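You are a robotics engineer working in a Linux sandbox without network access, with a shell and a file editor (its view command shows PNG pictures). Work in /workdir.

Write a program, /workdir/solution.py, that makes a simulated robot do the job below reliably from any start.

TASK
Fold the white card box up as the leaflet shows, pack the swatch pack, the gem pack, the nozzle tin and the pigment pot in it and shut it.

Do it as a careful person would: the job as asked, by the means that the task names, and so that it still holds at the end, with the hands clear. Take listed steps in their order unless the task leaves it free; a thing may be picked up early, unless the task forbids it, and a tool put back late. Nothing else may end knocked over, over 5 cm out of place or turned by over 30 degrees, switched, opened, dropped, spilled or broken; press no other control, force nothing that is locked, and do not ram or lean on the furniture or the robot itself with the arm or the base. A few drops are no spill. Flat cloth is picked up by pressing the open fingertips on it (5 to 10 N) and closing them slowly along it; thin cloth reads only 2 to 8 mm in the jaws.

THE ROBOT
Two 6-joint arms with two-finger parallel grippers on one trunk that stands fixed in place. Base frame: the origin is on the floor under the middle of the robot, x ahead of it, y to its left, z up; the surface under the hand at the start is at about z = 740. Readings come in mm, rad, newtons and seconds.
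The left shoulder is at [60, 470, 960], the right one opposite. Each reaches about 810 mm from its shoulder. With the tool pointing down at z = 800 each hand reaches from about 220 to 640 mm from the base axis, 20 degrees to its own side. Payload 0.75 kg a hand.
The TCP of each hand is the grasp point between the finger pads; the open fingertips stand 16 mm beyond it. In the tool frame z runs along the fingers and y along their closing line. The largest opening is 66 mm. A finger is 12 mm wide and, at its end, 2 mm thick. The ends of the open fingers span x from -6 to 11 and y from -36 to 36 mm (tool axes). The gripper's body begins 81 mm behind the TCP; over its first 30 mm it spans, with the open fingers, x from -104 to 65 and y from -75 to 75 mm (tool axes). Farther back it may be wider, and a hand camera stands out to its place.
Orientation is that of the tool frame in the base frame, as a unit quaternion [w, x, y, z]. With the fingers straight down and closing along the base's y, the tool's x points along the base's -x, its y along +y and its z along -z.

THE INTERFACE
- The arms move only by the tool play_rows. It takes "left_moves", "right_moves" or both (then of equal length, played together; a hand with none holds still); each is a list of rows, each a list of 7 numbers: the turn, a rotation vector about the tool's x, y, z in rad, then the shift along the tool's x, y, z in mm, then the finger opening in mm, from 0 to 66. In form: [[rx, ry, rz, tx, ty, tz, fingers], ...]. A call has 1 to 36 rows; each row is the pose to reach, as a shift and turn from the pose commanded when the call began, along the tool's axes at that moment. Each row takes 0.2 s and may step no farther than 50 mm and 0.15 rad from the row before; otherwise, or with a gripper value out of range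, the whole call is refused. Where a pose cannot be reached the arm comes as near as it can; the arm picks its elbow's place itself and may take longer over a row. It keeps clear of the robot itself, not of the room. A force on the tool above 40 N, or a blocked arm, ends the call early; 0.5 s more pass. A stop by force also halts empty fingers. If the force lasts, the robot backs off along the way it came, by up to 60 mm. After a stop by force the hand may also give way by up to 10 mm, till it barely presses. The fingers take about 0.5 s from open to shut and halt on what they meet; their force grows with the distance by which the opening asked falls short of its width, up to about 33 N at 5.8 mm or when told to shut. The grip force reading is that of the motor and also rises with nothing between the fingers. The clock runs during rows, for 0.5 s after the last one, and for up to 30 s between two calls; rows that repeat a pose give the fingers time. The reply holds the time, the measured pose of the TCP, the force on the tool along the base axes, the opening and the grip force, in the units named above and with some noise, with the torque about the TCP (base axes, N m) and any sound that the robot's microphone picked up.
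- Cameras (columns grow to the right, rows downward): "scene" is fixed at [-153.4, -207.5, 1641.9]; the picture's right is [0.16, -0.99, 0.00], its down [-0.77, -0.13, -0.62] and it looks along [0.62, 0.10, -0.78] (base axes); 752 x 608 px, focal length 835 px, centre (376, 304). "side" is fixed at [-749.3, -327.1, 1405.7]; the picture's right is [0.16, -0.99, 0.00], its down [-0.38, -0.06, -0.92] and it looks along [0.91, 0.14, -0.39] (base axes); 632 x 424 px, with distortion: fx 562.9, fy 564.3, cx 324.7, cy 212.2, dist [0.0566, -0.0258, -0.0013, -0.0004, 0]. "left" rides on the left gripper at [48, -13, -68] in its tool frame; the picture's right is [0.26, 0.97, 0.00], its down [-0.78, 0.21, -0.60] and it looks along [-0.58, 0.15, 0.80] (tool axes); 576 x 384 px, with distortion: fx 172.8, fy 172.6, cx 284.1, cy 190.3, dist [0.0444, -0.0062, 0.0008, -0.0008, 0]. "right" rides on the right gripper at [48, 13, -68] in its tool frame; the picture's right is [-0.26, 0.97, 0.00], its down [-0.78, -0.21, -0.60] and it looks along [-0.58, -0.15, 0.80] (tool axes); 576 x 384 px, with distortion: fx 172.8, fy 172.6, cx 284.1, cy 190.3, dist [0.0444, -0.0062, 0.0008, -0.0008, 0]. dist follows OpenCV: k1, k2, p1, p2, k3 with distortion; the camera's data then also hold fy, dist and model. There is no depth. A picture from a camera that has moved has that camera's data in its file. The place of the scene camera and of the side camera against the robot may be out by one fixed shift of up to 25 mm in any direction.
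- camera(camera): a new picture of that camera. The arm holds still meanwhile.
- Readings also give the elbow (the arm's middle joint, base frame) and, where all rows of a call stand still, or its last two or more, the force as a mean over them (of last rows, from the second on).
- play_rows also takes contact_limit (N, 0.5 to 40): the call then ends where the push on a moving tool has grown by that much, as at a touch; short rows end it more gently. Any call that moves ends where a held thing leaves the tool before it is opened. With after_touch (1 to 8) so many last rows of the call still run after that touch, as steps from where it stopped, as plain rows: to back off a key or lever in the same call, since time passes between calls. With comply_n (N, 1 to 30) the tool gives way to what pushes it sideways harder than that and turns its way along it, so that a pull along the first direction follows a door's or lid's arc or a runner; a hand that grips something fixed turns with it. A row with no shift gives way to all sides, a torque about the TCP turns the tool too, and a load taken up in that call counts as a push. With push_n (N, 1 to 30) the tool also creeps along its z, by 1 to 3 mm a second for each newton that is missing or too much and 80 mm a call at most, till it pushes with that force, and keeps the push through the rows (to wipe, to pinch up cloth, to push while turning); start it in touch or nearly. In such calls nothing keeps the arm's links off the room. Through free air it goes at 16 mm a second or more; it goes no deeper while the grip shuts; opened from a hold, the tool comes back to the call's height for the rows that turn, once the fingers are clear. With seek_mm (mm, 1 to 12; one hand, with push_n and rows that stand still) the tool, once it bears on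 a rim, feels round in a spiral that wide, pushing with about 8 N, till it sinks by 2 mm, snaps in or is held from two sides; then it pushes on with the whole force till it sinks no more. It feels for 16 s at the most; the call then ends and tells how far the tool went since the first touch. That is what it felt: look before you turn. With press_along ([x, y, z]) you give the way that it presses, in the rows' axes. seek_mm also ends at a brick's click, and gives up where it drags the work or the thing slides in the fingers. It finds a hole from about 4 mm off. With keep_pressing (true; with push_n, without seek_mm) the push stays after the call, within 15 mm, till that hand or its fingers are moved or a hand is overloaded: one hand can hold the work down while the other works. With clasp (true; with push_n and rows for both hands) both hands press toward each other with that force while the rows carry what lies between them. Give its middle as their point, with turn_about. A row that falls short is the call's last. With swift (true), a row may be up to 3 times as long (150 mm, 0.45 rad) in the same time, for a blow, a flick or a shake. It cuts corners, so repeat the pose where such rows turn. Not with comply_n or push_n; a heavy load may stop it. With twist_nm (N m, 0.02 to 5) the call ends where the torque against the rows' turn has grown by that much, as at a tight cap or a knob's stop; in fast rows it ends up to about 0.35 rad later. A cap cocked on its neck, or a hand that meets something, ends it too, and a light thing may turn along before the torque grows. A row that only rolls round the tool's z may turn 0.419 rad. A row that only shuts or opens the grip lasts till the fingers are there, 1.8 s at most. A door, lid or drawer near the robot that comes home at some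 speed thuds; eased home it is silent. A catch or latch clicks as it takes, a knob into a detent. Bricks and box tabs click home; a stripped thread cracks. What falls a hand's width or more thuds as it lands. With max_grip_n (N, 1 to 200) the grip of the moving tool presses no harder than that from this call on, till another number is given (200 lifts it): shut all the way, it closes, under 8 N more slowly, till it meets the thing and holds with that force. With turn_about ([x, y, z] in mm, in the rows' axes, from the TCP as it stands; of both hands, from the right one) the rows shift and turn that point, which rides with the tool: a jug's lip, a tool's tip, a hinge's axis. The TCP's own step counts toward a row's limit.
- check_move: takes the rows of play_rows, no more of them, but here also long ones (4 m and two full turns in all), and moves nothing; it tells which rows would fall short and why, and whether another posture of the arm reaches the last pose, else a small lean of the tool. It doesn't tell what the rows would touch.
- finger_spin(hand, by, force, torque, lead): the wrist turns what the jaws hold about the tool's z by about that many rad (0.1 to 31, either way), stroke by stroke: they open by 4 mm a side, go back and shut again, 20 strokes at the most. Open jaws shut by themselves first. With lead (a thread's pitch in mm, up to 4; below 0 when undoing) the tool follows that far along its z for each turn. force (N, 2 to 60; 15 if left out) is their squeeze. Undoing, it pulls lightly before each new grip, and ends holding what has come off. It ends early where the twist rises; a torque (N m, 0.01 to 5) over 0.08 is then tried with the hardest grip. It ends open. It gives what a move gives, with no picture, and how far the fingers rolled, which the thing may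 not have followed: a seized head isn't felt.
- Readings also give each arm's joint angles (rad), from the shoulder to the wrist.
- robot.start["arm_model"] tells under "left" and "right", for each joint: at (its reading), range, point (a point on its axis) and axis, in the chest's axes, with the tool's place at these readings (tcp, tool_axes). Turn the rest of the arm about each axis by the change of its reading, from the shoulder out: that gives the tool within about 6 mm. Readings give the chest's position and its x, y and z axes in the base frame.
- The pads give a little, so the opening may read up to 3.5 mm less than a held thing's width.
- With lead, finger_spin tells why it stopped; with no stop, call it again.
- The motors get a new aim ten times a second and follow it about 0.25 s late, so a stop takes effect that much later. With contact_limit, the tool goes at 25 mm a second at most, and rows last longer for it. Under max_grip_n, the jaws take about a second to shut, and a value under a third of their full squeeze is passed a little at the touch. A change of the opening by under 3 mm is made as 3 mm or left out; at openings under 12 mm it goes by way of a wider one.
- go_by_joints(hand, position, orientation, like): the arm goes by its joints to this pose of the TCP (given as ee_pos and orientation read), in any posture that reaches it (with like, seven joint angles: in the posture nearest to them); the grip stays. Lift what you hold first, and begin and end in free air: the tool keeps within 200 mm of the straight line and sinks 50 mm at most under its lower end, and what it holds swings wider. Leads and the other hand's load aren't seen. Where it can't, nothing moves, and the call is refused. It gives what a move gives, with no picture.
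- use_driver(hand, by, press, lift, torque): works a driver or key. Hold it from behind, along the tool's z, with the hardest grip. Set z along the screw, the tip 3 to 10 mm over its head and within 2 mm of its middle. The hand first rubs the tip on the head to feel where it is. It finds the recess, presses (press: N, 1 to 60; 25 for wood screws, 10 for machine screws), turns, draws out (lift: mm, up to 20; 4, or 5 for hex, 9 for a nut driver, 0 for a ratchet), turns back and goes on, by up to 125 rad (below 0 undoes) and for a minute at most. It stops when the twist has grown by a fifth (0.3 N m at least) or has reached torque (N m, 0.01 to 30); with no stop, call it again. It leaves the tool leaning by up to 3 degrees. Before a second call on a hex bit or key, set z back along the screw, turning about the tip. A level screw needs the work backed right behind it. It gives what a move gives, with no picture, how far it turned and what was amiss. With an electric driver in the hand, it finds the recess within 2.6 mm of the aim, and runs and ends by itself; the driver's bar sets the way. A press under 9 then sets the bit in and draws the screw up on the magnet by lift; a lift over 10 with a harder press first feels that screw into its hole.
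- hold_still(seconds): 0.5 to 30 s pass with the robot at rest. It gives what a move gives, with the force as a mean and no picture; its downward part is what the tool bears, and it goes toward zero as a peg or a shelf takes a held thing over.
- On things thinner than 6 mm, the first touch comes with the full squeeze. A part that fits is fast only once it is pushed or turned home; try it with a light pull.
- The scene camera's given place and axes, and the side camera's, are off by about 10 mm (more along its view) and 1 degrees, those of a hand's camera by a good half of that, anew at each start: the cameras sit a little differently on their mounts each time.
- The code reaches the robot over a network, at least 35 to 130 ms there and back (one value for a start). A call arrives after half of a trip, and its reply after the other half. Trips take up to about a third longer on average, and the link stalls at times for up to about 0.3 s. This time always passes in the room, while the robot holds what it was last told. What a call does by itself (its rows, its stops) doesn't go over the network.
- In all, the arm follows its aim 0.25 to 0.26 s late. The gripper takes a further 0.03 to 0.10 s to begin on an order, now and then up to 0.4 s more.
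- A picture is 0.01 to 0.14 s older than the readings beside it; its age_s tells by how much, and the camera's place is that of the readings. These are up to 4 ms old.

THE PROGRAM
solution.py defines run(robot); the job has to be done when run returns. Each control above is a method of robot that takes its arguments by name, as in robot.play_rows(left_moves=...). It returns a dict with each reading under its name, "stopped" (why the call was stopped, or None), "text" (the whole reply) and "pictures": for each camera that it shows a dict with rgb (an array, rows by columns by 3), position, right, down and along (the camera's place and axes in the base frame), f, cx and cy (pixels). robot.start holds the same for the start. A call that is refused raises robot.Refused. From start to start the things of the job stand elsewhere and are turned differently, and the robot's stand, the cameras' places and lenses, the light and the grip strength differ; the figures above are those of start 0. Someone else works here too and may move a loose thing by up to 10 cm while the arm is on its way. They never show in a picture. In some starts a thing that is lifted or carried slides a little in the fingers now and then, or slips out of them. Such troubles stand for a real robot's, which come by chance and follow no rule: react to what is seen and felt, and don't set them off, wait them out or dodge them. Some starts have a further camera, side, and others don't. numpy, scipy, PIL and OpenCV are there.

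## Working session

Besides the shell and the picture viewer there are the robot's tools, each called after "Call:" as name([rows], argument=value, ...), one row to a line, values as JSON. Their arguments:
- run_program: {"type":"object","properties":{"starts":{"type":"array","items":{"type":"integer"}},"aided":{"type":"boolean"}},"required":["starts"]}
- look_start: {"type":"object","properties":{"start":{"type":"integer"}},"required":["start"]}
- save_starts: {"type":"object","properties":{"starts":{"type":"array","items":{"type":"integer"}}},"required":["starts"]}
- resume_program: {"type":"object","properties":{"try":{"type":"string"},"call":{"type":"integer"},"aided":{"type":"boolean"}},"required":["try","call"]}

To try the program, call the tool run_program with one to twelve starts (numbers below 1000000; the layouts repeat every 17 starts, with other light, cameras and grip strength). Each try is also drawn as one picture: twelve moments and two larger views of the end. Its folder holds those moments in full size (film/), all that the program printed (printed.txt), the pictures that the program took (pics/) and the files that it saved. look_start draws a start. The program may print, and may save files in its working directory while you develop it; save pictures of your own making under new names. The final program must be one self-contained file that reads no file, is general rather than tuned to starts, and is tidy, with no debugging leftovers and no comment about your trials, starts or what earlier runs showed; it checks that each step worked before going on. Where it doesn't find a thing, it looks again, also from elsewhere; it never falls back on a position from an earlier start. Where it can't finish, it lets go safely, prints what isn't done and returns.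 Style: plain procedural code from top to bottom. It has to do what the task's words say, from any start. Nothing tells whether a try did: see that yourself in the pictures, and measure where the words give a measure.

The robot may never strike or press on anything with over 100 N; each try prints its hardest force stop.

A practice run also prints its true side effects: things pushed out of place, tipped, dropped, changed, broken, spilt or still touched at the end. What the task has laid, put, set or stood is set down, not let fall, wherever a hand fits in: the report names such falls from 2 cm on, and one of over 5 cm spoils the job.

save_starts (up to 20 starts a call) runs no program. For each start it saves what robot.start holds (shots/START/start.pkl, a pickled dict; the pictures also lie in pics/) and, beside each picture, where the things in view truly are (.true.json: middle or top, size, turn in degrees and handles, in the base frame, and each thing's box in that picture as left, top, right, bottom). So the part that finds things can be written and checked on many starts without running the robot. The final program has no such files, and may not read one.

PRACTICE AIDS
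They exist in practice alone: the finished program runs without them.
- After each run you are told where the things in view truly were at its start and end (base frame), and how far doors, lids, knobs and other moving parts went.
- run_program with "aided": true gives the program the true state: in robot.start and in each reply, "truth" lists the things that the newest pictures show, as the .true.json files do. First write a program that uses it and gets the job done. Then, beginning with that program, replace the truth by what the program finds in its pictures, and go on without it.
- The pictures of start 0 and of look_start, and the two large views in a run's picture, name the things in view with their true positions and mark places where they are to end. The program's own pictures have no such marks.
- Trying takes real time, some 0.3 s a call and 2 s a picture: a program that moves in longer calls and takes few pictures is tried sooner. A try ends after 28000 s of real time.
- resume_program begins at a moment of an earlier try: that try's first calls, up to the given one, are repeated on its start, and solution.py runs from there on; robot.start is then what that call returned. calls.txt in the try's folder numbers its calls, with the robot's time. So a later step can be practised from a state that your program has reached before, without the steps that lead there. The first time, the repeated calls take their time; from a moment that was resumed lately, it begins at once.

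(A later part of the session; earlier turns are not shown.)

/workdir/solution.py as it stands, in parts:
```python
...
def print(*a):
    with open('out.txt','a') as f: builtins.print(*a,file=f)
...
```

```bash
cd /workdir; ls; cat mk.sh; wc -l src/*.py
```

```text
__pycache__
mk.sh
old
out.sh
pics
runs
shots
solution.py
src
start0
viz
#!/bin/bash
cd /workdir; cat src/{kin,ctl,box,vis,see,find,plan,look,task,fold,job}.py ${1:+src/dev.py} $1 > solution.py; python3 -m py_compile solution.py
    97 src/box.py
   187 src/ctl.py
   101 src/dev.py
     1 src/expA.py
     1 src/expB.py
   151 src/find.py
   413 src/fold.py
   101 src/job.py
   155 src/kin.py
   118 src/look.py
   248 src/plan.py
   130 src/see.py
   317 src/task.py
   101 src/vis.py
  2121 total
```

```bash
cd /workdir; (time timeout 550 python3 viz/dry.py 0 1 2 3 4 5 6 7 8 9 10 11 12 13 14 15 16) 2>&1 | tail -40 | cut -c1-220
```

```text
L0 376,-154,40 cpu 24 sim 1748 calls 703: |find_ever |centre_bl gem>548,278 noz>596,206 slide>402,5,92 |fold_side |fold_ears |fold_fron |fold_lid |pack_item swa>356,-346 swa>box gem>box noz>box pig>box |shut_box
L1 295,-124,32 cpu 25 sim 1779 calls 719: |find_ever |centre_bl swa>548,278 pig>596,350 slide>359,-38,32 slide>402,20,80 |fold_side |fold_ears |fold_fron |fold_lid slide>392,20,86 |pack_item swa>box gem>box noz>428,182 n
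L2 333,-16,96 cpu 21 sim 1636 calls 660: |find_ever |centre_bl gem>332,302 slide>392,-10,96 |fold_side |fold_ears |fold_fron |fold_lid |pack_item swa>box gem>box noz>box pig>box |shut_box
L3 378,-55,57 cpu 22 sim 1691 calls 675: |find_ever |centre_bl swa>572,398 slide>402,5,92 |fold_side |fold_ears |fold_fron |fold_lid |pack_item swa>box gem>box noz>box pig>box |shut_box
L4 304,-179,77 cpu 27 sim 1772 calls 715: |find_ever |centre_bl swa>308,-706 noz>572,206 pig>620,278 slide>412,-25,92 |fold_side slide>402,-40,92 |fold_ears |fold_fron |fold_lid |pack_item swa>box gem>500,134 gem>box noz
L5 487,-49,105 cpu 23 sim 1700 calls 689: |find_ever |centre_bl gem>500,302 noz>308,278 slide>402,5,92 |fold_side |fold_ears |fold_fron |fold_lid |pack_item swa>box gem>box noz>box pig>box |shut_box
L6 344,-154,113 cpu 22 sim 1701 calls 686: |find_ever |centre_bl gem>500,326 pig>380,398 slide>402,5,92 |fold_side |fold_ears |fold_fron |fold_lid |pack_item swa>box gem>box noz>box pig>box |shut_box
L7 454,-114,113 cpu 20 sim 1694 calls 686: |find_ever |centre_bl swa>548,326 noz>404,302 slide>402,5,92 |fold_side |fold_ears |fold_fron |fold_lid |pack_item swa>box gem>box noz>box pig>box |shut_box
L8 451,-26,92 cpu 16 sim 1650 calls 667: |find_ever |centre_bl gem>428,398 slide>402,5,92 |fold_side |fold_ears |fold_fron |fold_lid |pack_item swa>box gem>box noz>box pig>box |shut_box
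L9 320,-30,121 cpu 17 sim 1702 calls 689: |find_ever |centre_bl swa>572,374 pig>524,278 slide>402,5,92 |fold_side |fold_ears |fold_fron |fold_lid |pack_item swa>box gem>box noz>box pig>box |shut_box
L10 293,-180,21 cpu 17 sim 1782 calls 722: |find_ever |centre_bl swa>572,230 gem>500,158 pig>356,-418 slide>364,-78,21 gem>620,158 slide>388,-44,54 slide>412,-10,86 |fold_side |fold_ears |fold_fron |fold_lid |pack_item s
L11 367,-51,120 cpu 17 sim 1737 calls 701: |find_ever |centre_bl swa>380,326 gem>500,326 noz>572,446 slide>402,5,92 |fold_side |fold_ears |fold_fron |fold_lid |pack_item swa>box gem>box noz>box pig>box |shut_box
L12 286,-304,28 cpu 20 sim 1887 calls 771: |find_ever |centre_bl swa>524,278 gem>620,-226 noz>596,206 pig>476,158 slide>356,-119,28 pig>476,206 slide>379,-57,60 pig>620,134 slide>402,5,92 |fold_side |fold_ears |fold_fron
L13 418,-43,91 cpu 16 sim 1669 calls 667: |find_ever |centre_bl pig>572,422 slide>402,5,91 |fold_side |fold_ears |fold_fron |fold_lid |pack_item swa>box gem>box noz>box pig>box |shut_box
L14 342,-120,79 cpu 18 sim 1727 calls 691: |find_ever |centre_bl gem>308,-658 noz>548,254 pig>596,326 slide>402,5,86 |fold_side |fold_ears |fold_fron |fold_lid |pack_item swa>box gem>box noz>box pig>box |shut_box
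L15 344,-46,69 cpu 15 sim 1647 calls 659: |find_ever |centre_bl slide>402,5,92 |fold_side |fold_ears |fold_fron |fold_lid |pack_item swa>box gem>box noz>box pig>box |shut_box
L16 436,-69,85 cpu 17 sim 1706 calls 688: |find_ever |centre_bl gem>548,302 noz>548,446 slide>402,5,92 |fold_side |fold_ears |fold_fron |fold_lid |pack_item swa>box gem>box noz>box pig>box |shut_box

real	5m38.201s
user	5m25.055s
sys	0m12.925s
```

```bash
cd /workdir; cat src/kin.py src/ctl.py
```

```text
import re
from contextlib import suppress
import cv2
import numpy as np
from itertools import product
from types import SimpleNamespace
from scipy.ndimage import map_coordinates
from scipy.sparse.csgraph import dijkstra
from scipy.spatial import cKDTree
from scipy.spatial.transform import Rotation as Rot

# ---------------------------------------------------------------- geometry and arm model

SIDE = {'left': -1.0, 'right': 1.0}
OTHER = {'left': 'right', 'right': 'left'}
Q_LO = np.array([-3.054, -1.815, 0.035, -3.054, -1.832, -3.054])
Q_HI = np.array([3.054, 1.221, 3.106, 3.054, 2.199, 3.054])
UPPER, BEND, FORE, HAND = 305.75, 0.1974, 299.85, 199.7
TIP = np.array([3.6, 0.0, 16.0])
UP = np.array([0.0, 0.0, 1.0])


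def rx(a):
    c, s = np.cos(a), np.sin(a)
    return np.array([[1, 0, 0], [0, c, -s], [0, s, c]])


def ry(a):
    c, s = np.cos(a), np.sin(a)
    return np.array([[c, 0, s], [0, 1, 0], [-s, 0, c]])


def rz(a):
    c, s = np.cos(a), np.sin(a)
    return np.array([[c, -s, 0], [s, c, 0], [0, 0, 1]])


def unit(v):
    v = np.asarray(v, float)
    return v / (np.linalg.norm(v, axis=-1, keepdims=True) + 1e-12)


def pose(R, p):
    T = np.eye(4)
    T[:3, :3], T[:3, 3] = R, p
    return T


def shift(p):
    return pose(np.eye(3), p)


def inv(T):
    return pose(T[:3, :3].T, -T[:3, :3].T @ T[:3, 3])


def turn(v):
    return cv2.Rodrigues(np.array(v, float))[0]


def turn_of(R):
    return Rot.from_matrix(R).as_rotvec()


def dpose(x):
    return pose(turn(x[:3]), x[3:])


def dlog(T):
    return np.r_[turn_of(T[:3, :3]), T[:3, 3]]


def apply(T, p):
    return np.asarray(p, float) @ T[:3, :3].T + T[:3, 3]


def block_dots(lo, hi, step=30):
    """Points along the edges of a block."""
    axes = [np.linspace(a, b, int(np.ceil((b - a) / step)) + 1) for a, b in zip(lo, hi)]
    P = np.stack(np.meshgrid(*axes), -1).reshape(-1, 3)
    return P[((P == lo) | (P == hi)).sum(1) >= 2]


def shoulder(h):
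    return np.array([60.0, -470.0 * SIDE[h], 960.0])


def links(h, q):
    """Frames of the turret, the forearm and the tool, and the places of elbow and wrist."""
    s = SIDE[h]
    A = rz(s * q[0])
    F = A @ ry(q[1] + q[2])
    R = F @ rz(s * q[3]) @ ry(q[4]) @ rz(s * q[5])
    elbow = shoulder(h) + UPPER * (A @ ry(q[1] + BEND))[:, 2]
    return A, F, R, elbow, elbow + FORE * F[:, 2]


def fk(h, q):
    _, _, R, _, wrist = links(h, q)
    return pose(R, wrist + HAND * R[:, 2])


def ik(h, T, near=None):
    """Joint angles for a tool pose (wrist bent downward unless near says otherwise), or None."""
    s = SIDE[h]
    w = T[:3, 3] - HAND * T[:3, 2] - shoulder(h)
    c = (w @ w - UPPER ** 2 - FORE ** 2) / (2 * UPPER * FORE)
    if abs(c) > 1:
        return None
    e = np.arccos(c)
    a = np.arctan2(np.hypot(w[0], w[1]), w[2]) - np.arctan2(FORE * np.sin(e), UPPER + FORE * c)
    q = np.array([s * np.arctan2(w[1], w[0]), a - BEND, e + BEND])
    M = (rz(s * q[0]) @ ry(q[1] + q[2])).T @ T[:3, :3]
    both = [np.r_[q, s * np.arctan2(k * M[1, 2], k * M[0, 2]), k * np.arccos(np.clip(M[2, 2], -1, 1)),
                  s * np.arctan2(k * M[2, 1], -k * M[2, 0])] for k in (1, -1)]
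    return both[0] if near is None else min(both, key=lambda t: np.abs(t - near).sum())


def jac(h, q):
    """Shift (rows 0-2) and turn (rows 3-5) of the tool for each joint."""
    s = SIDE[h]
    A, F, R, elbow, wrist = links(h, q)
    axes = np.array([s * UP, A[:, 1], A[:, 1], s * F[:, 2], (F @ rz(s * q[3]))[:, 1], s * R[:, 2]])
    at = np.array([shoulder(h), shoulder(h), elbow, wrist, wrist, wrist])
    return np.r_[np.cross(axes, wrist + HAND * R[:, 2] - at).T, axes.T]


def gravity(h, q):
    """Torque of the arm's own weight about each joint, in N m."""
    _, F, R, elbow, wrist = links(h, q)
    axes = jac(h, q)[3:].T
    loads = [(0.8, 0.3 * shoulder(h) + 0.7 * elbow), (0.75, 0.4 * elbow + 0.6 * wrist), (0.8, wrist + R @ [-8, 0, 85])]
    joints = zip(axes, [shoulder(h), shoulder(h), elbow, wrist, wrist, wrist], [0, 0, 1, 2, 2, 2])
    return np.array([sum(9.81e-3 * m * ((c - o)[0] * a[1] - (c - o)[1] * a[0]) for m, c in loads[k:]) for a, o, k in joints])


def read_pose(r, h):
    w, x, y, z = r[h + '_orientation']
    return pose(Rot.from_quat([x, y, z, w]).as_matrix(), r[h + '_ee_pos'])


def read_q(r, h):
    """Joint angles of a reading, sharpened by the finer reading of the tool's place."""
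    q = np.delete(np.array(r[h + '_joint angles'], float), 2)
    J = jac(h, q)[:3]
    return q + J.T @ np.linalg.solve(J @ J.T + 1e4 * np.eye(3), np.array(r[h + '_ee_pos']) - fk(h, q)[:3, 3])


def hand_pose(point, along, xhint, local=TIP):
    """The tool pose that points along a direction and has its own point `local` at `point`."""
    z = unit(along)
    x = unit(np.asarray(xhint, float) - z * (z @ xhint))
    R = np.array([x, np.cross(z, x), z]).T
    return pose(R, np.asarray(point, float) - R @ local)


# ---------------------------------------------------------------- moving the arms

SAG = np.array([0, 3.5, 1.4, 17.0, 25.0, 0]) * 1e-3
BAND = np.array([3.5, 2.0, 4.0, 3.0, 3.5, 3.5]) * 1e-3
BAND_LOAD = np.array([0, 2.4, 1.3, 0, 0, 0]) * 1e-3
RUN_UP = np.array([8, 24, 12, 10, 10, 10]) * 1e-3
GIVE = np.array([4.0, 4.5, 2.5, 15.0, 10.0, 0]) * 1e-6
S = SimpleNamespace()


class Trouble(Exception):
    """A step that did not work."""


class Stuck(Exception):
    """A step that did not work however often it was tried."""


def begin(robot):
    """Set up what is known: the arms' state, and nothing yet of the room."""
    S.robot, S.reading, S.clicks, S.arm = robot, robot.start, 0, {}
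    for h in SIDE:
        q = read_q(robot.start, h)
        S.arm[h] = SimpleNamespace(q=q, aim=q, cmd=read_pose(robot.start, h), way=np.zeros(6), bias=np.zeros(6), off=np.zeros(6),
                                   push=np.zeros(3), grip=66.0, mount=MOUNT[h], adrift=True)
    S.B, S.ang, S.fast, S.trusted = shift(740 * UP), dict(FLAT), set(), False
    S.items, S.former, S.packed, S.held = {}, {}, set(), None
    S.leaflet, S.walls, S.slack = np.zeros((0, 3)), np.zeros((0, 4)), 0.0


def note(r):
    S.reading = r
    S.clicks += str(r.get('heard')).count('click')
    for h, a in S.arm.items():
        a.q = read_q(r, h)
    return r


def wait(seconds):
    note(S.robot.hold_still(seconds=seconds))


def where(h):
    """The true pose of a tool."""
    return fk(h, S.arm[h].q + S.arm[h].off)


def aimed(h):
    """The true pose that a tool was last sent to."""
    return fk(h, S.arm[h].aim + S.arm[h].off)


def joints_for(h, T, near=None):
    a = S.arm[h]
    q = ik(h, T, (a.aim if near is None else near) + a.off)
    if q is None or (q - a.off < Q_LO).any() or (q - a.off > Q_HI).any():
        raise Trouble('the %s hand cannot reach %s' % (h, np.round(T[:3, 3])))
    return q - a.off


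def order(h, q, way):
    """The joint command that brings the soft, sticky arm to q when it comes from the given way."""
    g, push = gravity(h, q), jac(h, q)[:3].T @ S.arm[h].push
    return q - SAG * g + (BAND + BAND_LOAD * np.abs(g - push / 1000)) * way - S.arm[h].bias + GIVE * push


def anchor(h, q):
    """Go to q by joints, which makes the commanded pose known exactly."""
    a = S.arm[h]
    T = fk(h, order(h, q, np.zeros(6)))
    x, y, z, w = Rot.from_matrix(T[:3, :3]).as_quat()
    note(S.robot.go_by_joints(hand=h, position=T[:3, 3].tolist(), orientation=[w, x, y, z], like=np.insert(q, 2, 0).tolist()))
    a.cmd, a.aim, a.way, a.adrift = T, q, np.zeros(6), False


def miss(h):
    """How far the fingertips are from where they were sent."""
    return apply(where(h), TIP) - apply(aimed(h), TIP)


def resync(h):
    """In free air: anchor a hand whose commanded pose has been reset."""
    if S.arm[h].adrift or np.linalg.norm(miss(h)) > 12:
        with suppress(S.robot.Refused):
            anchor(h, S.arm[h].aim)


def play(paths, grips=None, ramp=1, **options):
    """Play joint paths {hand: [q, ...]} together, with openings {hand: mm or [mm, ...]}."""
    plans = {}
    for h, path in paths.items():
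        a = S.arm[h]
        grip = (grips or {}).get(h, a.grip)
        grip = list(grip) if np.ndim(grip) else [grip] * len(path)
        qs, plan = [a.aim] + list(path), []
        for i in range(1, len(qs)):
            ahead = qs[min(i + 1, len(qs) - 1)]
            a.way = np.clip(a.way + (qs[i] + ahead - 2 * qs[i - 1]) / 0.002, -1, 1)
            plan.append((fk(h, np.clip(order(h, qs[i], a.way), Q_LO, Q_HI)), float(grip[i - 1])))
        plans[h], a.aim, a.grip = plan, qs[-1], grip[-1]
    count = max(len(p) for p in plans.values())
    steps = [{h: p[min(i, len(p) - 1)] for h, p in plans.items()} for i in range(count)]
    while steps:
        steps = short_rows(steps, ramp)
        part, steps, ramp = steps[:36], steps[36:], 1
        rows = {h + '_moves': [dlog(inv(S.arm[h].cmd) @ s[h][0]).tolist() + [s[h][1]] for s in part] for h in part[0]}
        r = note(S.robot.play_rows(**rows, **options))
        fault = r['stopped'] or next((k + ' ' + r[k] for k in r if 'out of reach' in k), None)
        for h in part[0]:
            S.arm[h].cmd = part[-1][h][0]
        if r['stopped']:
            kept = {h: (a.cmd, a.grip) for h, a in S.arm.items()}
            for h, a in S.arm.items():
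                a.cmd, a.adrift = fk(h, a.q), True
            if 'held thing' in fault and not S.held:
                steps = [{**kept, **s} for s in part[int(re.search(r'row (\d+)', fault + ' row 36')[1]) - 1:] + steps] or [kept]
                continue
        if fault:
            for h in part[0]:
                a = S.arm[h]
                a.cmd = a.cmd if r['stopped'] else fk(h, order(h, a.q, a.way))
                a.aim, a.push, a.adrift = a.q, np.zeros(3), True
            raise Trouble(fault)


def short_rows(steps, ramp):
    """Cut steps {hand: (pose, opening)} into rows that the robot takes, the first into `ramp` at least."""
    rows, last = [], {h: a.cmd for h, a in S.arm.items()}
    for step in steps:
        moves = {h: dlog(inv(last[h]) @ T) for h, (T, _) in step.items()}
        n = int(max(max(np.linalg.norm(d[:3]) / 0.14, np.linalg.norm(d[3:]) / 47) for d in moves.values())) + (1 if rows else ramp)
        rows += [{h: (last[h] @ dpose(d * (k + 1) / n), step[h][1]) for h, d in moves.items()} for k in range(n)]
        last = {h: T for h, (T, _) in step.items()}
    return rows


def move(h, poses, step=20.0, widths=None, **options):
    """Take the fingertips straight from pose to pose, `step` mm a row, with an opening for each pose."""
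    poses = [poses] if np.ndim(poses) == 2 else poses
    path, grips, q, A, before = [], [], S.arm[h].aim, aimed(h), S.arm[h].grip
    for T, width in zip(poses, np.broadcast_to(before if widths is None else widths, len(poses))):
        a, b, w = apply(A, TIP), apply(T, TIP), turn_of(A[:3, :3].T @ T[:3, :3])
        n = int(max(np.linalg.norm(b - a) / step, np.linalg.norm(w) / min(0.12, step / 60))) + 1
        for f in np.arange(1, n + 1) / n:
            R = A[:3, :3] @ turn(w * f)
            q = joints_for(h, pose(R, a + (b - a) * f - R @ TIP), q)
            path.append(q)
            grips.append(before + (width - before) * f)
        A, before = T, width
    play({h: path}, {h: grips}, **options)


def set_grip(h, width, force=200):
    play({h: [S.arm[h].aim]}, {h: width}, max_grip_n=force)


def lean(h, force):
    """Make a hand that is in touch push with about this force (base frame, N), without sliding."""
    S.arm[h].push = np.asarray(force, float)
    play({h: [S.arm[h].aim]})


def settle(h, tol=1.5, tries=3):
    """In free air: back off a little and come again, allowing for the miss, till the fingertips are where they were sent."""
    a = S.arm[h]
    for _ in range(tries):
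        off = miss(h)
        if np.hypot(off[0], off[1]) < tol and abs(off[2]) < 3:
            return
        if np.linalg.norm(off) > 13:
            raise Trouble('something is in the way of the %s hand' % h)
        a.bias = a.bias + a.q - a.aim
        play({h: [a.aim - RUN_UP * np.where(a.way < 0, -1, 1)] * 2 + [a.aim] * 2})


def swing(goals, grips=None):
    """Move by joints to {hand: q}, or through {hand: [q, ...]}."""
    paths = {}
    for h, stops in goals.items():
        S.arm[h].bias = np.zeros(6)
        stops, paths[h] = [S.arm[h].aim] + list(np.atleast_2d(stops)), []
        for p, q in zip(stops, stops[1:]):
            v = jac(h, (p + q) / 2) @ (q - p)
            n = int(max(np.linalg.norm(v[:3]) / 36, np.linalg.norm(v[3:]) / 0.125, np.abs(q - p).max() / 0.15)) + 1
            paths[h] += [p + (q - p) * (i + 1) / n for i in range(n)]
    play(paths, grips)
```

```bash
cd /workdir; ./mk.sh; python3 - <<'E'
import ast,re,collections
src=open('solution.py').read()
t=ast.parse(src)
names=collections.Counter(n.id for n in ast.walk(t) if isinstance(n,ast.Name) and isinstance(n.ctx,ast.Load))
for n in t.body:
    if isinstance(n,(ast.FunctionDef,ast.ClassDef)):
        if names[n.name]==0: print('unused def',n.name)
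    elif isinstance(n,ast.Assign):
        for x in ast.walk(n):
            if isinstance(x,ast.Name) and isinstance(x.ctx,ast.Store) and names[x.id]==0 : print('unused var',x.id)
    elif isinstance(n,(ast.Import,ast.ImportFrom)):
        for a in n.names:
            k=a.asname or a.name
            if names[k]==0: print('unused import',k)
# unused args / locals
for f in ast.walk(t):
    if isinstance(f,ast.FunctionDef):
        loads={x.id for x in ast.walk(f) if isinstance(x,ast.Name) and isinstance(x.ctx,ast.Load)}
        for a in f.args.args:
            if a.arg not in loads: print('unused arg',f.name,a.arg)
        for x in ast.walk(f):
            if isinstance(x,ast.Name) and isinstance(x.ctx,ast.Store) and x.id not in loads and x.id!='_': print('unused local',f.name,x.id)
print(len(src.splitlines()), max(map(len,src.splitlines())))
E
grep -n "#" solution.py | grep -v "^.*# -----" | head; grep -n "print(" solution.py; grep -n "open(\|pickle\|truth" solution.py; cat src/task.py
```

```text
unused def hand_pose
unused def run
unused local gravity F
2018 178
1223:                print('While letting go:', trouble)
1491:        print('Trying again:', trouble)
1929:            print('Looking again:', trouble)
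2014:            print('Stopped: %s. Not done: %s.' % (trouble, '; '.join(what for what, _ in STEPS[k:])))
2018:    print('The box is folded, packed and shut.')

# ---------------------------------------------------------------- coming down on things

def arrive(o, hover=8.0):
    """Come down from the first pose of an option to just over its second, and correct the sag there."""
    move(o.hand, shift(hover * UP) @ o.T[1], 12)
    settle(o.hand)


def press(o, force):
    """Set the fingertips down on the box."""
    travel(o.hand, o.T[0], o.width[0])
    check_box(o.hand)
    arrive(o)
    move(o.hand, shift(-UP) @ o.T[1], 2.5)
    lean(o.hand, -force * UP)


def lift_off(h, rise=70.0):
    S.arm[h].push = np.zeros(3)
    move(h, shift(6 * UP) @ aimed(h), 3)
    move(h, shift((rise - 6) * UP) @ aimed(h), 16)


def let_go():
    """Stop pushing, ease the jaws and lift whichever hand is low."""
    S.held = None
    for h, a in S.arm.items():
        a.push, a.bias, a.aim, a.adrift = np.zeros(3), np.zeros(6), a.q, True
        low = S.B[2, 3] + 110 - where(h)[2, 3]
        if low > 0:
            try:
                set_grip(h, min(S.reading[h + '_grip_width'] + 10, 66))
                lift_off(h, low + 10)
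            except (Trouble, S.robot.Refused) as trouble:
                print('While letting go:', trouble)


# ---------------------------------------------------------------- carrying the items

SLOTS = {'swatch pack': (-28, 32), 'gem pack': (-32, -32), 'nozzle tin': (29, -32), 'pigment pot': (35, 32)}
ITEM_GRIP = 9


def is_round(name):
    return np.ptp(ITEMS[name][:, 0]) < np.ptp(ITEMS[name][:, 1]) + 1


def plan_grasps(name):
    """Ways to take an item across its width: squarely by its middle or, failing that, by one end and askew."""
    half, width, dots = ITEMS[name][:, 0].max(), np.ptp(ITEMS[name][:, 1]), np.concatenate([raised_dots(), room_dots(name)])
    odd = [(5, 0, 0)] if is_round(name) else list(product((0.55 * half, -0.55 * half), (0, 15, -15, 28, -28), (0, 12, -12)))
    for ways in ([(0, 0, 0)], odd):
        options = []
        for (along, skew, slant), yaw, tilt in product(ways, range(0, 360, 20 if is_round(name) else 180), range(-50, 51, 5 if ways is odd else 10)):
            R = rz(np.radians(yaw + skew + 90)) @ stance(tilt, slant, 1)
            T = S.items[name] @ pose(R, rz(np.radians(yaw)) @ [along, 0, 12.5 + abs(slant) / 4] - R @ [TIP[0], 0, 8])
            span = (width + 12 * abs(np.sin(np.radians(skew)))) / np.cos(np.radians(skew)) + abs(slant) / 4
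            options += [option(h, [shift(85 * UP) @ T, T], min(span + gap, 66), abs(tilt) / 60 + 6 / gap + abs(skew) / 30 + abs(slant) / 12,
                               tilt=abs(tilt), span=span, square=ways is not odd) for h, gap in product(SIDE, (26, 12))]
        options = ranked(options, dots)
        if options:
            break
    return options


def plan_carry(name, goals):
    """How to take an item and set it down at one of the goals, each a pose and a cost; into the box it goes only in a square grip."""
    at, grasps, options = S.items[name], plan_grasps(name), []
    for g in [g for kind in product(SIDE, range(0, 51, 5)) for g in [g for g in grasps if (g.hand, g.tilt) == kind][:3]]:
        for goal, cost in goals:
            T, boxed = goal @ inv(at) @ g.T[1], goal[2, 3] > S.B[2, 3] + 1
            if g.square or not boxed:
                options.append(option(g.hand, [shift((72 if boxed else 40) * UP) @ T, T], min(g.span + 11, 66), g.score + cost, grasp=g, goal=goal))
    return best(options, np.concatenate([raised_dots(), room_dots(name)]), 'carry the ' + name, lambda o: approachable(o) and approachable(o.grasp))


def hover_over(name, plan):
    """Hold a hand over an item and look at it, till it is seen where it was expected; gives the plan for it as it lies."""
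    for _ in range(4):
        o, before = plan(), S.items[name]
        park(OTHER[o.hand])
        travel(o.hand, o.grasp.T[0], 66)
        found = find_item(name, [take(o.hand)])
        if not found:
            seek_item(name)
            found = [S.items[name]]
        off = place_of(before)[2] - place_of(found[0])[2]
        S.items[name] = found[0] @ pose(rz(off if is_round(name) else np.pi * np.round(off / np.pi)), [0, 0, 0])
        if np.linalg.norm((S.items[name] - before)[:3, 3]) < 15:
            o = plan()
            park(OTHER[o.hand])
            travel(o.hand, o.grasp.T[0], o.grasp.width[0])
            return o
    raise Trouble('the %s does not show from close by' % name)


def carry_item(name, goals):
    """Pick an item up and set it down at one of the goals."""
    o = hover_over(name, lambda: plan_carry(name, goals()))
    h, grasp, width = o.hand, o.grasp, np.ptp(ITEMS[name][:, 1])
    arrive(grasp, 24)
    move(h, grasp.T[1], 5)
    set_grip(h, 0, ITEM_GRIP)
    if not width - 8 < S.reading[h + '_grip_width'] < grasp.span + 4:
        raise Trouble('the %s is not in the jaws' % name)
    S.held, S.in_hand = name, inv(where(h)) @ S.items[name]
    S.in_hand[1, 3] = 0
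    S.former.pop(name, None)
    over, down = shift(o.goal[:3, 3] - apply(o.T[1], S.in_hand[:3, 3])) @ o.T
    try:
        lift_off(h, over[2, 3] - down[2, 3])
        travel(h, over)
        if o.goal[2, 3] > S.B[2, 3] + 1:
            check_box(h)
        arrive(option(h, [over, down], 0), 26)
        if S.reading[h + '_grip_width'] < width - 8:
            raise Trouble('the %s has slipped' % name)
        move(h, shift(-2 * UP) @ down, 4)
    except Trouble:
        if S.reading[h + '_grip_width'] > width - 8:
            put_back(h, grasp)
        raise
    S.held, S.items[name] = None, o.goal
    set_grip(h, o.width[0])
    lift_off(h, over[2, 3] - down[2, 3])


def put_back(h, grasp):
    lift_off(h, max(grasp.T[0][2, 3] - aimed(h)[2, 3], 10))
    travel(h, grasp.T[0])
    move(h, grasp.T[1], 6)


def free_places(name, keep_off, nearer=0.0):
    """Poses on the bare table for an item, clear of the points given and of all other things, also of where these last lay."""
    spots = GRID[::3, ::3].reshape(-1, 3) * [1, 1, 0] + S.B[2, 3] * UP
    things = np.concatenate([room_dots(name)] + [apply(T, ITEMS[n]) for n, T in S.former.items() if n != name])
    room = [cKDTree(P[:, :2]).query(spots[:, :2])[0] - spare for P, spare in ((keep_off, 25), (things, 0), (S.leaflet, 30))]
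    room = np.min(room + [on_table(spots) + 15, spots[:, 0] - PLATFORM_X - 30], 0) - ITEMS[name][:, 0].max() - 22
    goals, trip = [], np.linalg.norm(spots - S.items[name][:3, 3], axis=1) / 500 + np.maximum(np.abs(spots[:, 1]) - 500, 0) / 150
    for h in SIDE:
        far = np.linalg.norm((spots - shoulder(h))[:, :2], axis=1)
        cost = np.maximum(far - 520 + nearer, 0) / 70 + np.maximum(far - 620, 0) / 25 + trip + np.exp(-room / 20)
        for k in [k for k in np.argsort(cost) if room[k] > 0 and 300 < far[k] < 720][:25]:
            home = np.arctan2(*(spots[k] - shoulder(h))[1::-1])
            goals += [(box_pose([*spots[k, :2], home + a, spots[k, 2]]), cost[k]) for a in np.radians(np.arange(0, 360, 45 if is_round(name) else 90))]
    return goals


def clear_way(places, margin, later=()):
    """Set aside the items that lie where the box is to stand or to pass, if may be also clear of where it is to go later."""
    soon, ever = [np.concatenate([apply(box_pose(x) @ inv(S.B), box_dots()) for x in row]) for row in (places, [*places, *later])]
    tree = cKDTree(soon[:, :2])
    for name in [n for n in ITEMS if n not in S.packed]:
        def goals():
            return free_places(name, ever) + [(T, cost + 2) for T, cost in free_places(name, soon) * bool(later)]
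        persist(lambda: tree.query(apply(S.items[name], ITEMS[name])[:, :2])[0].min() > margin,
                lambda: carry_item(name, goals), None, 'the %s lies in the way' % name)


def in_box(name):
    """Whether an item lies on the floor of the box, clear of where the wings and the flap come down."""
    P = apply(inv(S.B) @ S.items[name], ITEMS[name])
    return bool(-72 < P[:, 0].min() and P[:, 0].max() < 64 and np.abs(P[:, 1]).max() < 78)


def pack(name):
    """Put an item into its place in the box, by way of a handier place where one grip will not do."""
    def slot():
        u, v = SLOTS[name]
        behind = [apply(inv(S.B) @ S.items[n], ITEMS[n])[:, 0].max() for n in S.packed if SLOTS[n][1] == v]
        half = ITEMS[name][:, 0].max()
        u = min(max([u] + [end + half + 6 for end in behind]), 56.5 - half)
        return [(S.B @ pose(rz(np.radians(a)), [u, v, CARD]), 0.0) for a in range(0, 360, 20 if is_round(name) else 180)]
    try:
        plan_carry(name, slot())
    except Trouble:
        return carry_item(name, lambda: free_places(name, box_dots(), 100))
    carry_item(name, slot)
    found = find_item(name, look(), CARD) or find_item(name, look(twice=True), CARD)
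    if found:
        S.items[name] = found[0]
    if in_box(name):
        S.packed.add(name)


# ---------------------------------------------------------------- sliding the box

HANDY = np.array([402.0, 5.0, np.radians(92)])
BASE_SPOTS = [(u, v, CARD) for u in (-35, -10, 15, 35) for v in (-44, -22, 0, 22, 44)]


def toward(goal):
    step = np.r_[goal[:3], S.B[2, 3]] - place_of(S.B)
    step[2] = (step[2] + np.pi) % (2 * np.pi) - np.pi
    return step


def standing_room(places):
    """For poses of the box, how far it keeps from the leaflet and the walls, and how far its base lies within the table."""
    own, T = apply(inv(S.B), box_dots()[::2]), np.array([box_pose(x) for x in places])
    P = carry(T, own)
    walls = -(P @ S.walls[:, :3].T + S.walls[:, 3]).max((1, 2), initial=-99)
    return np.minimum(cKDTree(S.leaflet).query(P)[0].min(1), walls), on_table(carry(T, prism(SQUARE * [55, 80], 0))).min(1)


def standing_places():
    """Poses in which the box stands free between the arms, the handiest first."""
    places = np.array([[*HANDY + [x, y, np.radians(a)], S.B[2, 3]] for x, y, a in product(range(-70, 41, 10), range(-105, 61, 15), range(-36, 37, 6))])
    clear, borne = standing_room(places)
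    cost = (((places[:, :3] - HANDY) / [20, 35, 0.25]) ** 2).sum(1) + 8 * np.exp(-clear / 25) + 3 * np.exp(-borne / 12)
    return [places[k] for k in np.argsort(cost) if clear[k] > 20 and borne[k] > 0]


def plan_slide(goal):
    """The hands' paths for the next leg toward a pose, and the poses on the way: one hand shifts the box, two also turn it."""
    now, step = place_of(S.B), toward(goal)
    inside = [(73, 0, 56.5)] if S.packed else [(35, 0, CARD), (0, 0, CARD), (20, 40, CARD), (20, -40, CARD)] + [(105, 0, CARD)] * bool(S.ang['front wall'] < 3)
    on_lid = [(u, v, CARD) for u in (-215, -170) for v in (-30, 0, 30)] * bool(S.ang['back wall'] < 6)
    shares = [(1, 1), (0.5, 0.5)] * bool(abs(step[2]) > 0.04) + [(0.6, 0), (0.3, 0)] * bool(abs(step[2]) > 0.04 and np.hypot(*step[:2]) > 30)
    for along, round_ in shares + [(1, 0)] * bool(np.hypot(*step[:2]) > 6) + [(0, 0.5)] * bool(abs(step[2]) > 0.1):
        places = [now + step * [along, along, round_, 0] * f for f in np.linspace(0, 1, 6)]
        clear, borne = standing_room(places)
        if clear.min() < min(clear[0], 14) - 3 or borne.min() < min(borne[0], 0) - 25:
            continue
        moves = [box_pose(x) @ inv(S.B) for x in places]
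        dots, found = [np.concatenate([apply(D, raised_dots()), S.leaflet]) for D in moves[:1] + moves], []
        for spots in [inside] + [on_lid] * bool(round_):
            options = [option(o.hand, [o.T[0]] + [D @ o.T[1] for D in moves], 0, o.cost - abs(apply(inv(S.B), o.T[1, :3, 3])[0]) / 200 * round_)
                       for o in holds(spots, [0])]
            found.append(ranked(options, dots))
        if all(found) and not round_:
            return found[0][:1], places
        pairs = [(a.score + b.score + 1.5 * strain(arm_gaps(h, a.T[1:], a.width[1:], b.T[1:], b.width[1:]).diagonal().min(keepdims=True) - 15), a, b)
                 for h in SIDE for a in [o for o in found[0] if o.hand == h][:12] for b in [o for o in found[-1] if o.hand != h][:12]]
        score, *pair = min(pairs, key=lambda p: p[0], default=[99])
        if score < 50:
            return pair, places
    raise Trouble('no way fits to slide the box')


def slide_leg(goal):
    """Press the fingertips on the box and slide it toward a pose."""
    hands, places = plan_slide(goal)
    clear_way(places, 30, [places[-1] + (toward(goal) - toward(places[-1])) * f for f in np.linspace(0.2, 1, 5)])
    if len(hands) == 1:
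        park(OTHER[hands[0].hand])
    else:
        park(hands[1].hand)
    for o in hands:
        press(o, 8)
    start = {o.hand: where(o.hand)[:3, 3] - aimed(o.hand)[:3, 3] for o in hands}
    rows = int(max(np.linalg.norm(o.T[2, :3, 3] - o.T[1, :3, 3]) for o in hands) / 6) + 1
    play({o.hand: [joints_for(o.hand, shift(-UP) @ A @ dpose(dlog(inv(A) @ T) * (k + 1) / rows))
                   for A, T in zip(o.T[1:], o.T[2:]) for k in range(rows)] for o in hands})
    play({h: [joints_for(h, shift((miss - where(h)[:3, 3] + aimed(h)[:3, 3]) * [1, 1, 0]) @ aimed(h))] for h, miss in start.items()}, ramp=3)
    moved = box_pose(places[-1]) @ inv(S.B)
    S.items.update({name: moved @ S.items[name] for name in S.packed})
    S.B = moved @ S.B
    for o in hands:
        lift_off(o.hand)


def slide(goal, near=7.0):
    persist(lambda: np.hypot(*toward(goal)[:2]) < near and abs(toward(goal)[2]) < 0.05, lambda: slide_leg(goal), {}, 'the box does not slide into place', 8)


def feasible(plan, place):
    """Whether a step could be planned with the box at a pose, with some room to spare."""
    kept = S.B, S.items
    S.B, S.items, S.slack = box_pose(place), {}, 5.0
    try:
        return bool(plan())
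    except Trouble:
        return False
    finally:
        (S.B, S.items), S.slack = kept, 0.0


def fitted(plan):
    """Plan a step, first sliding the box to where the arms can do it if need be."""
    clear_way([place_of(S.B)], 25)
    try:
        return plan()
    except Trouble:
        places = standing_places()
    for _ in range(30):
        if places and feasible(plan, places[0]):
            slide(places[0])
            clear_way([place_of(S.B)], 45)
            break
        places = [x for x in places if np.linalg.norm((x - places[0])[:3] / [14, 20, 0.13]) > 1]
    return plan()


def attempt(action):
    """Whether an action ran to its end; if not, the hands let go."""
    try:
        action()
        S.trusted = False
        return True
    except (Trouble, S.robot.Refused) as trouble:
        print('Trying again:', trouble)
        let_go()
        return False


def persist(done, action, ranges, failure, tries=5, shapes=({},)):
    """Repeat an action, and unless it worked and `ranges` is None a look at the box, till it is done."""
    for _ in range(tries):
        if done():
            return
        if not attempt(action) or ranges is not None:
            look(ranges, shapes)
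    if not done():
        raise Stuck(failure)
```

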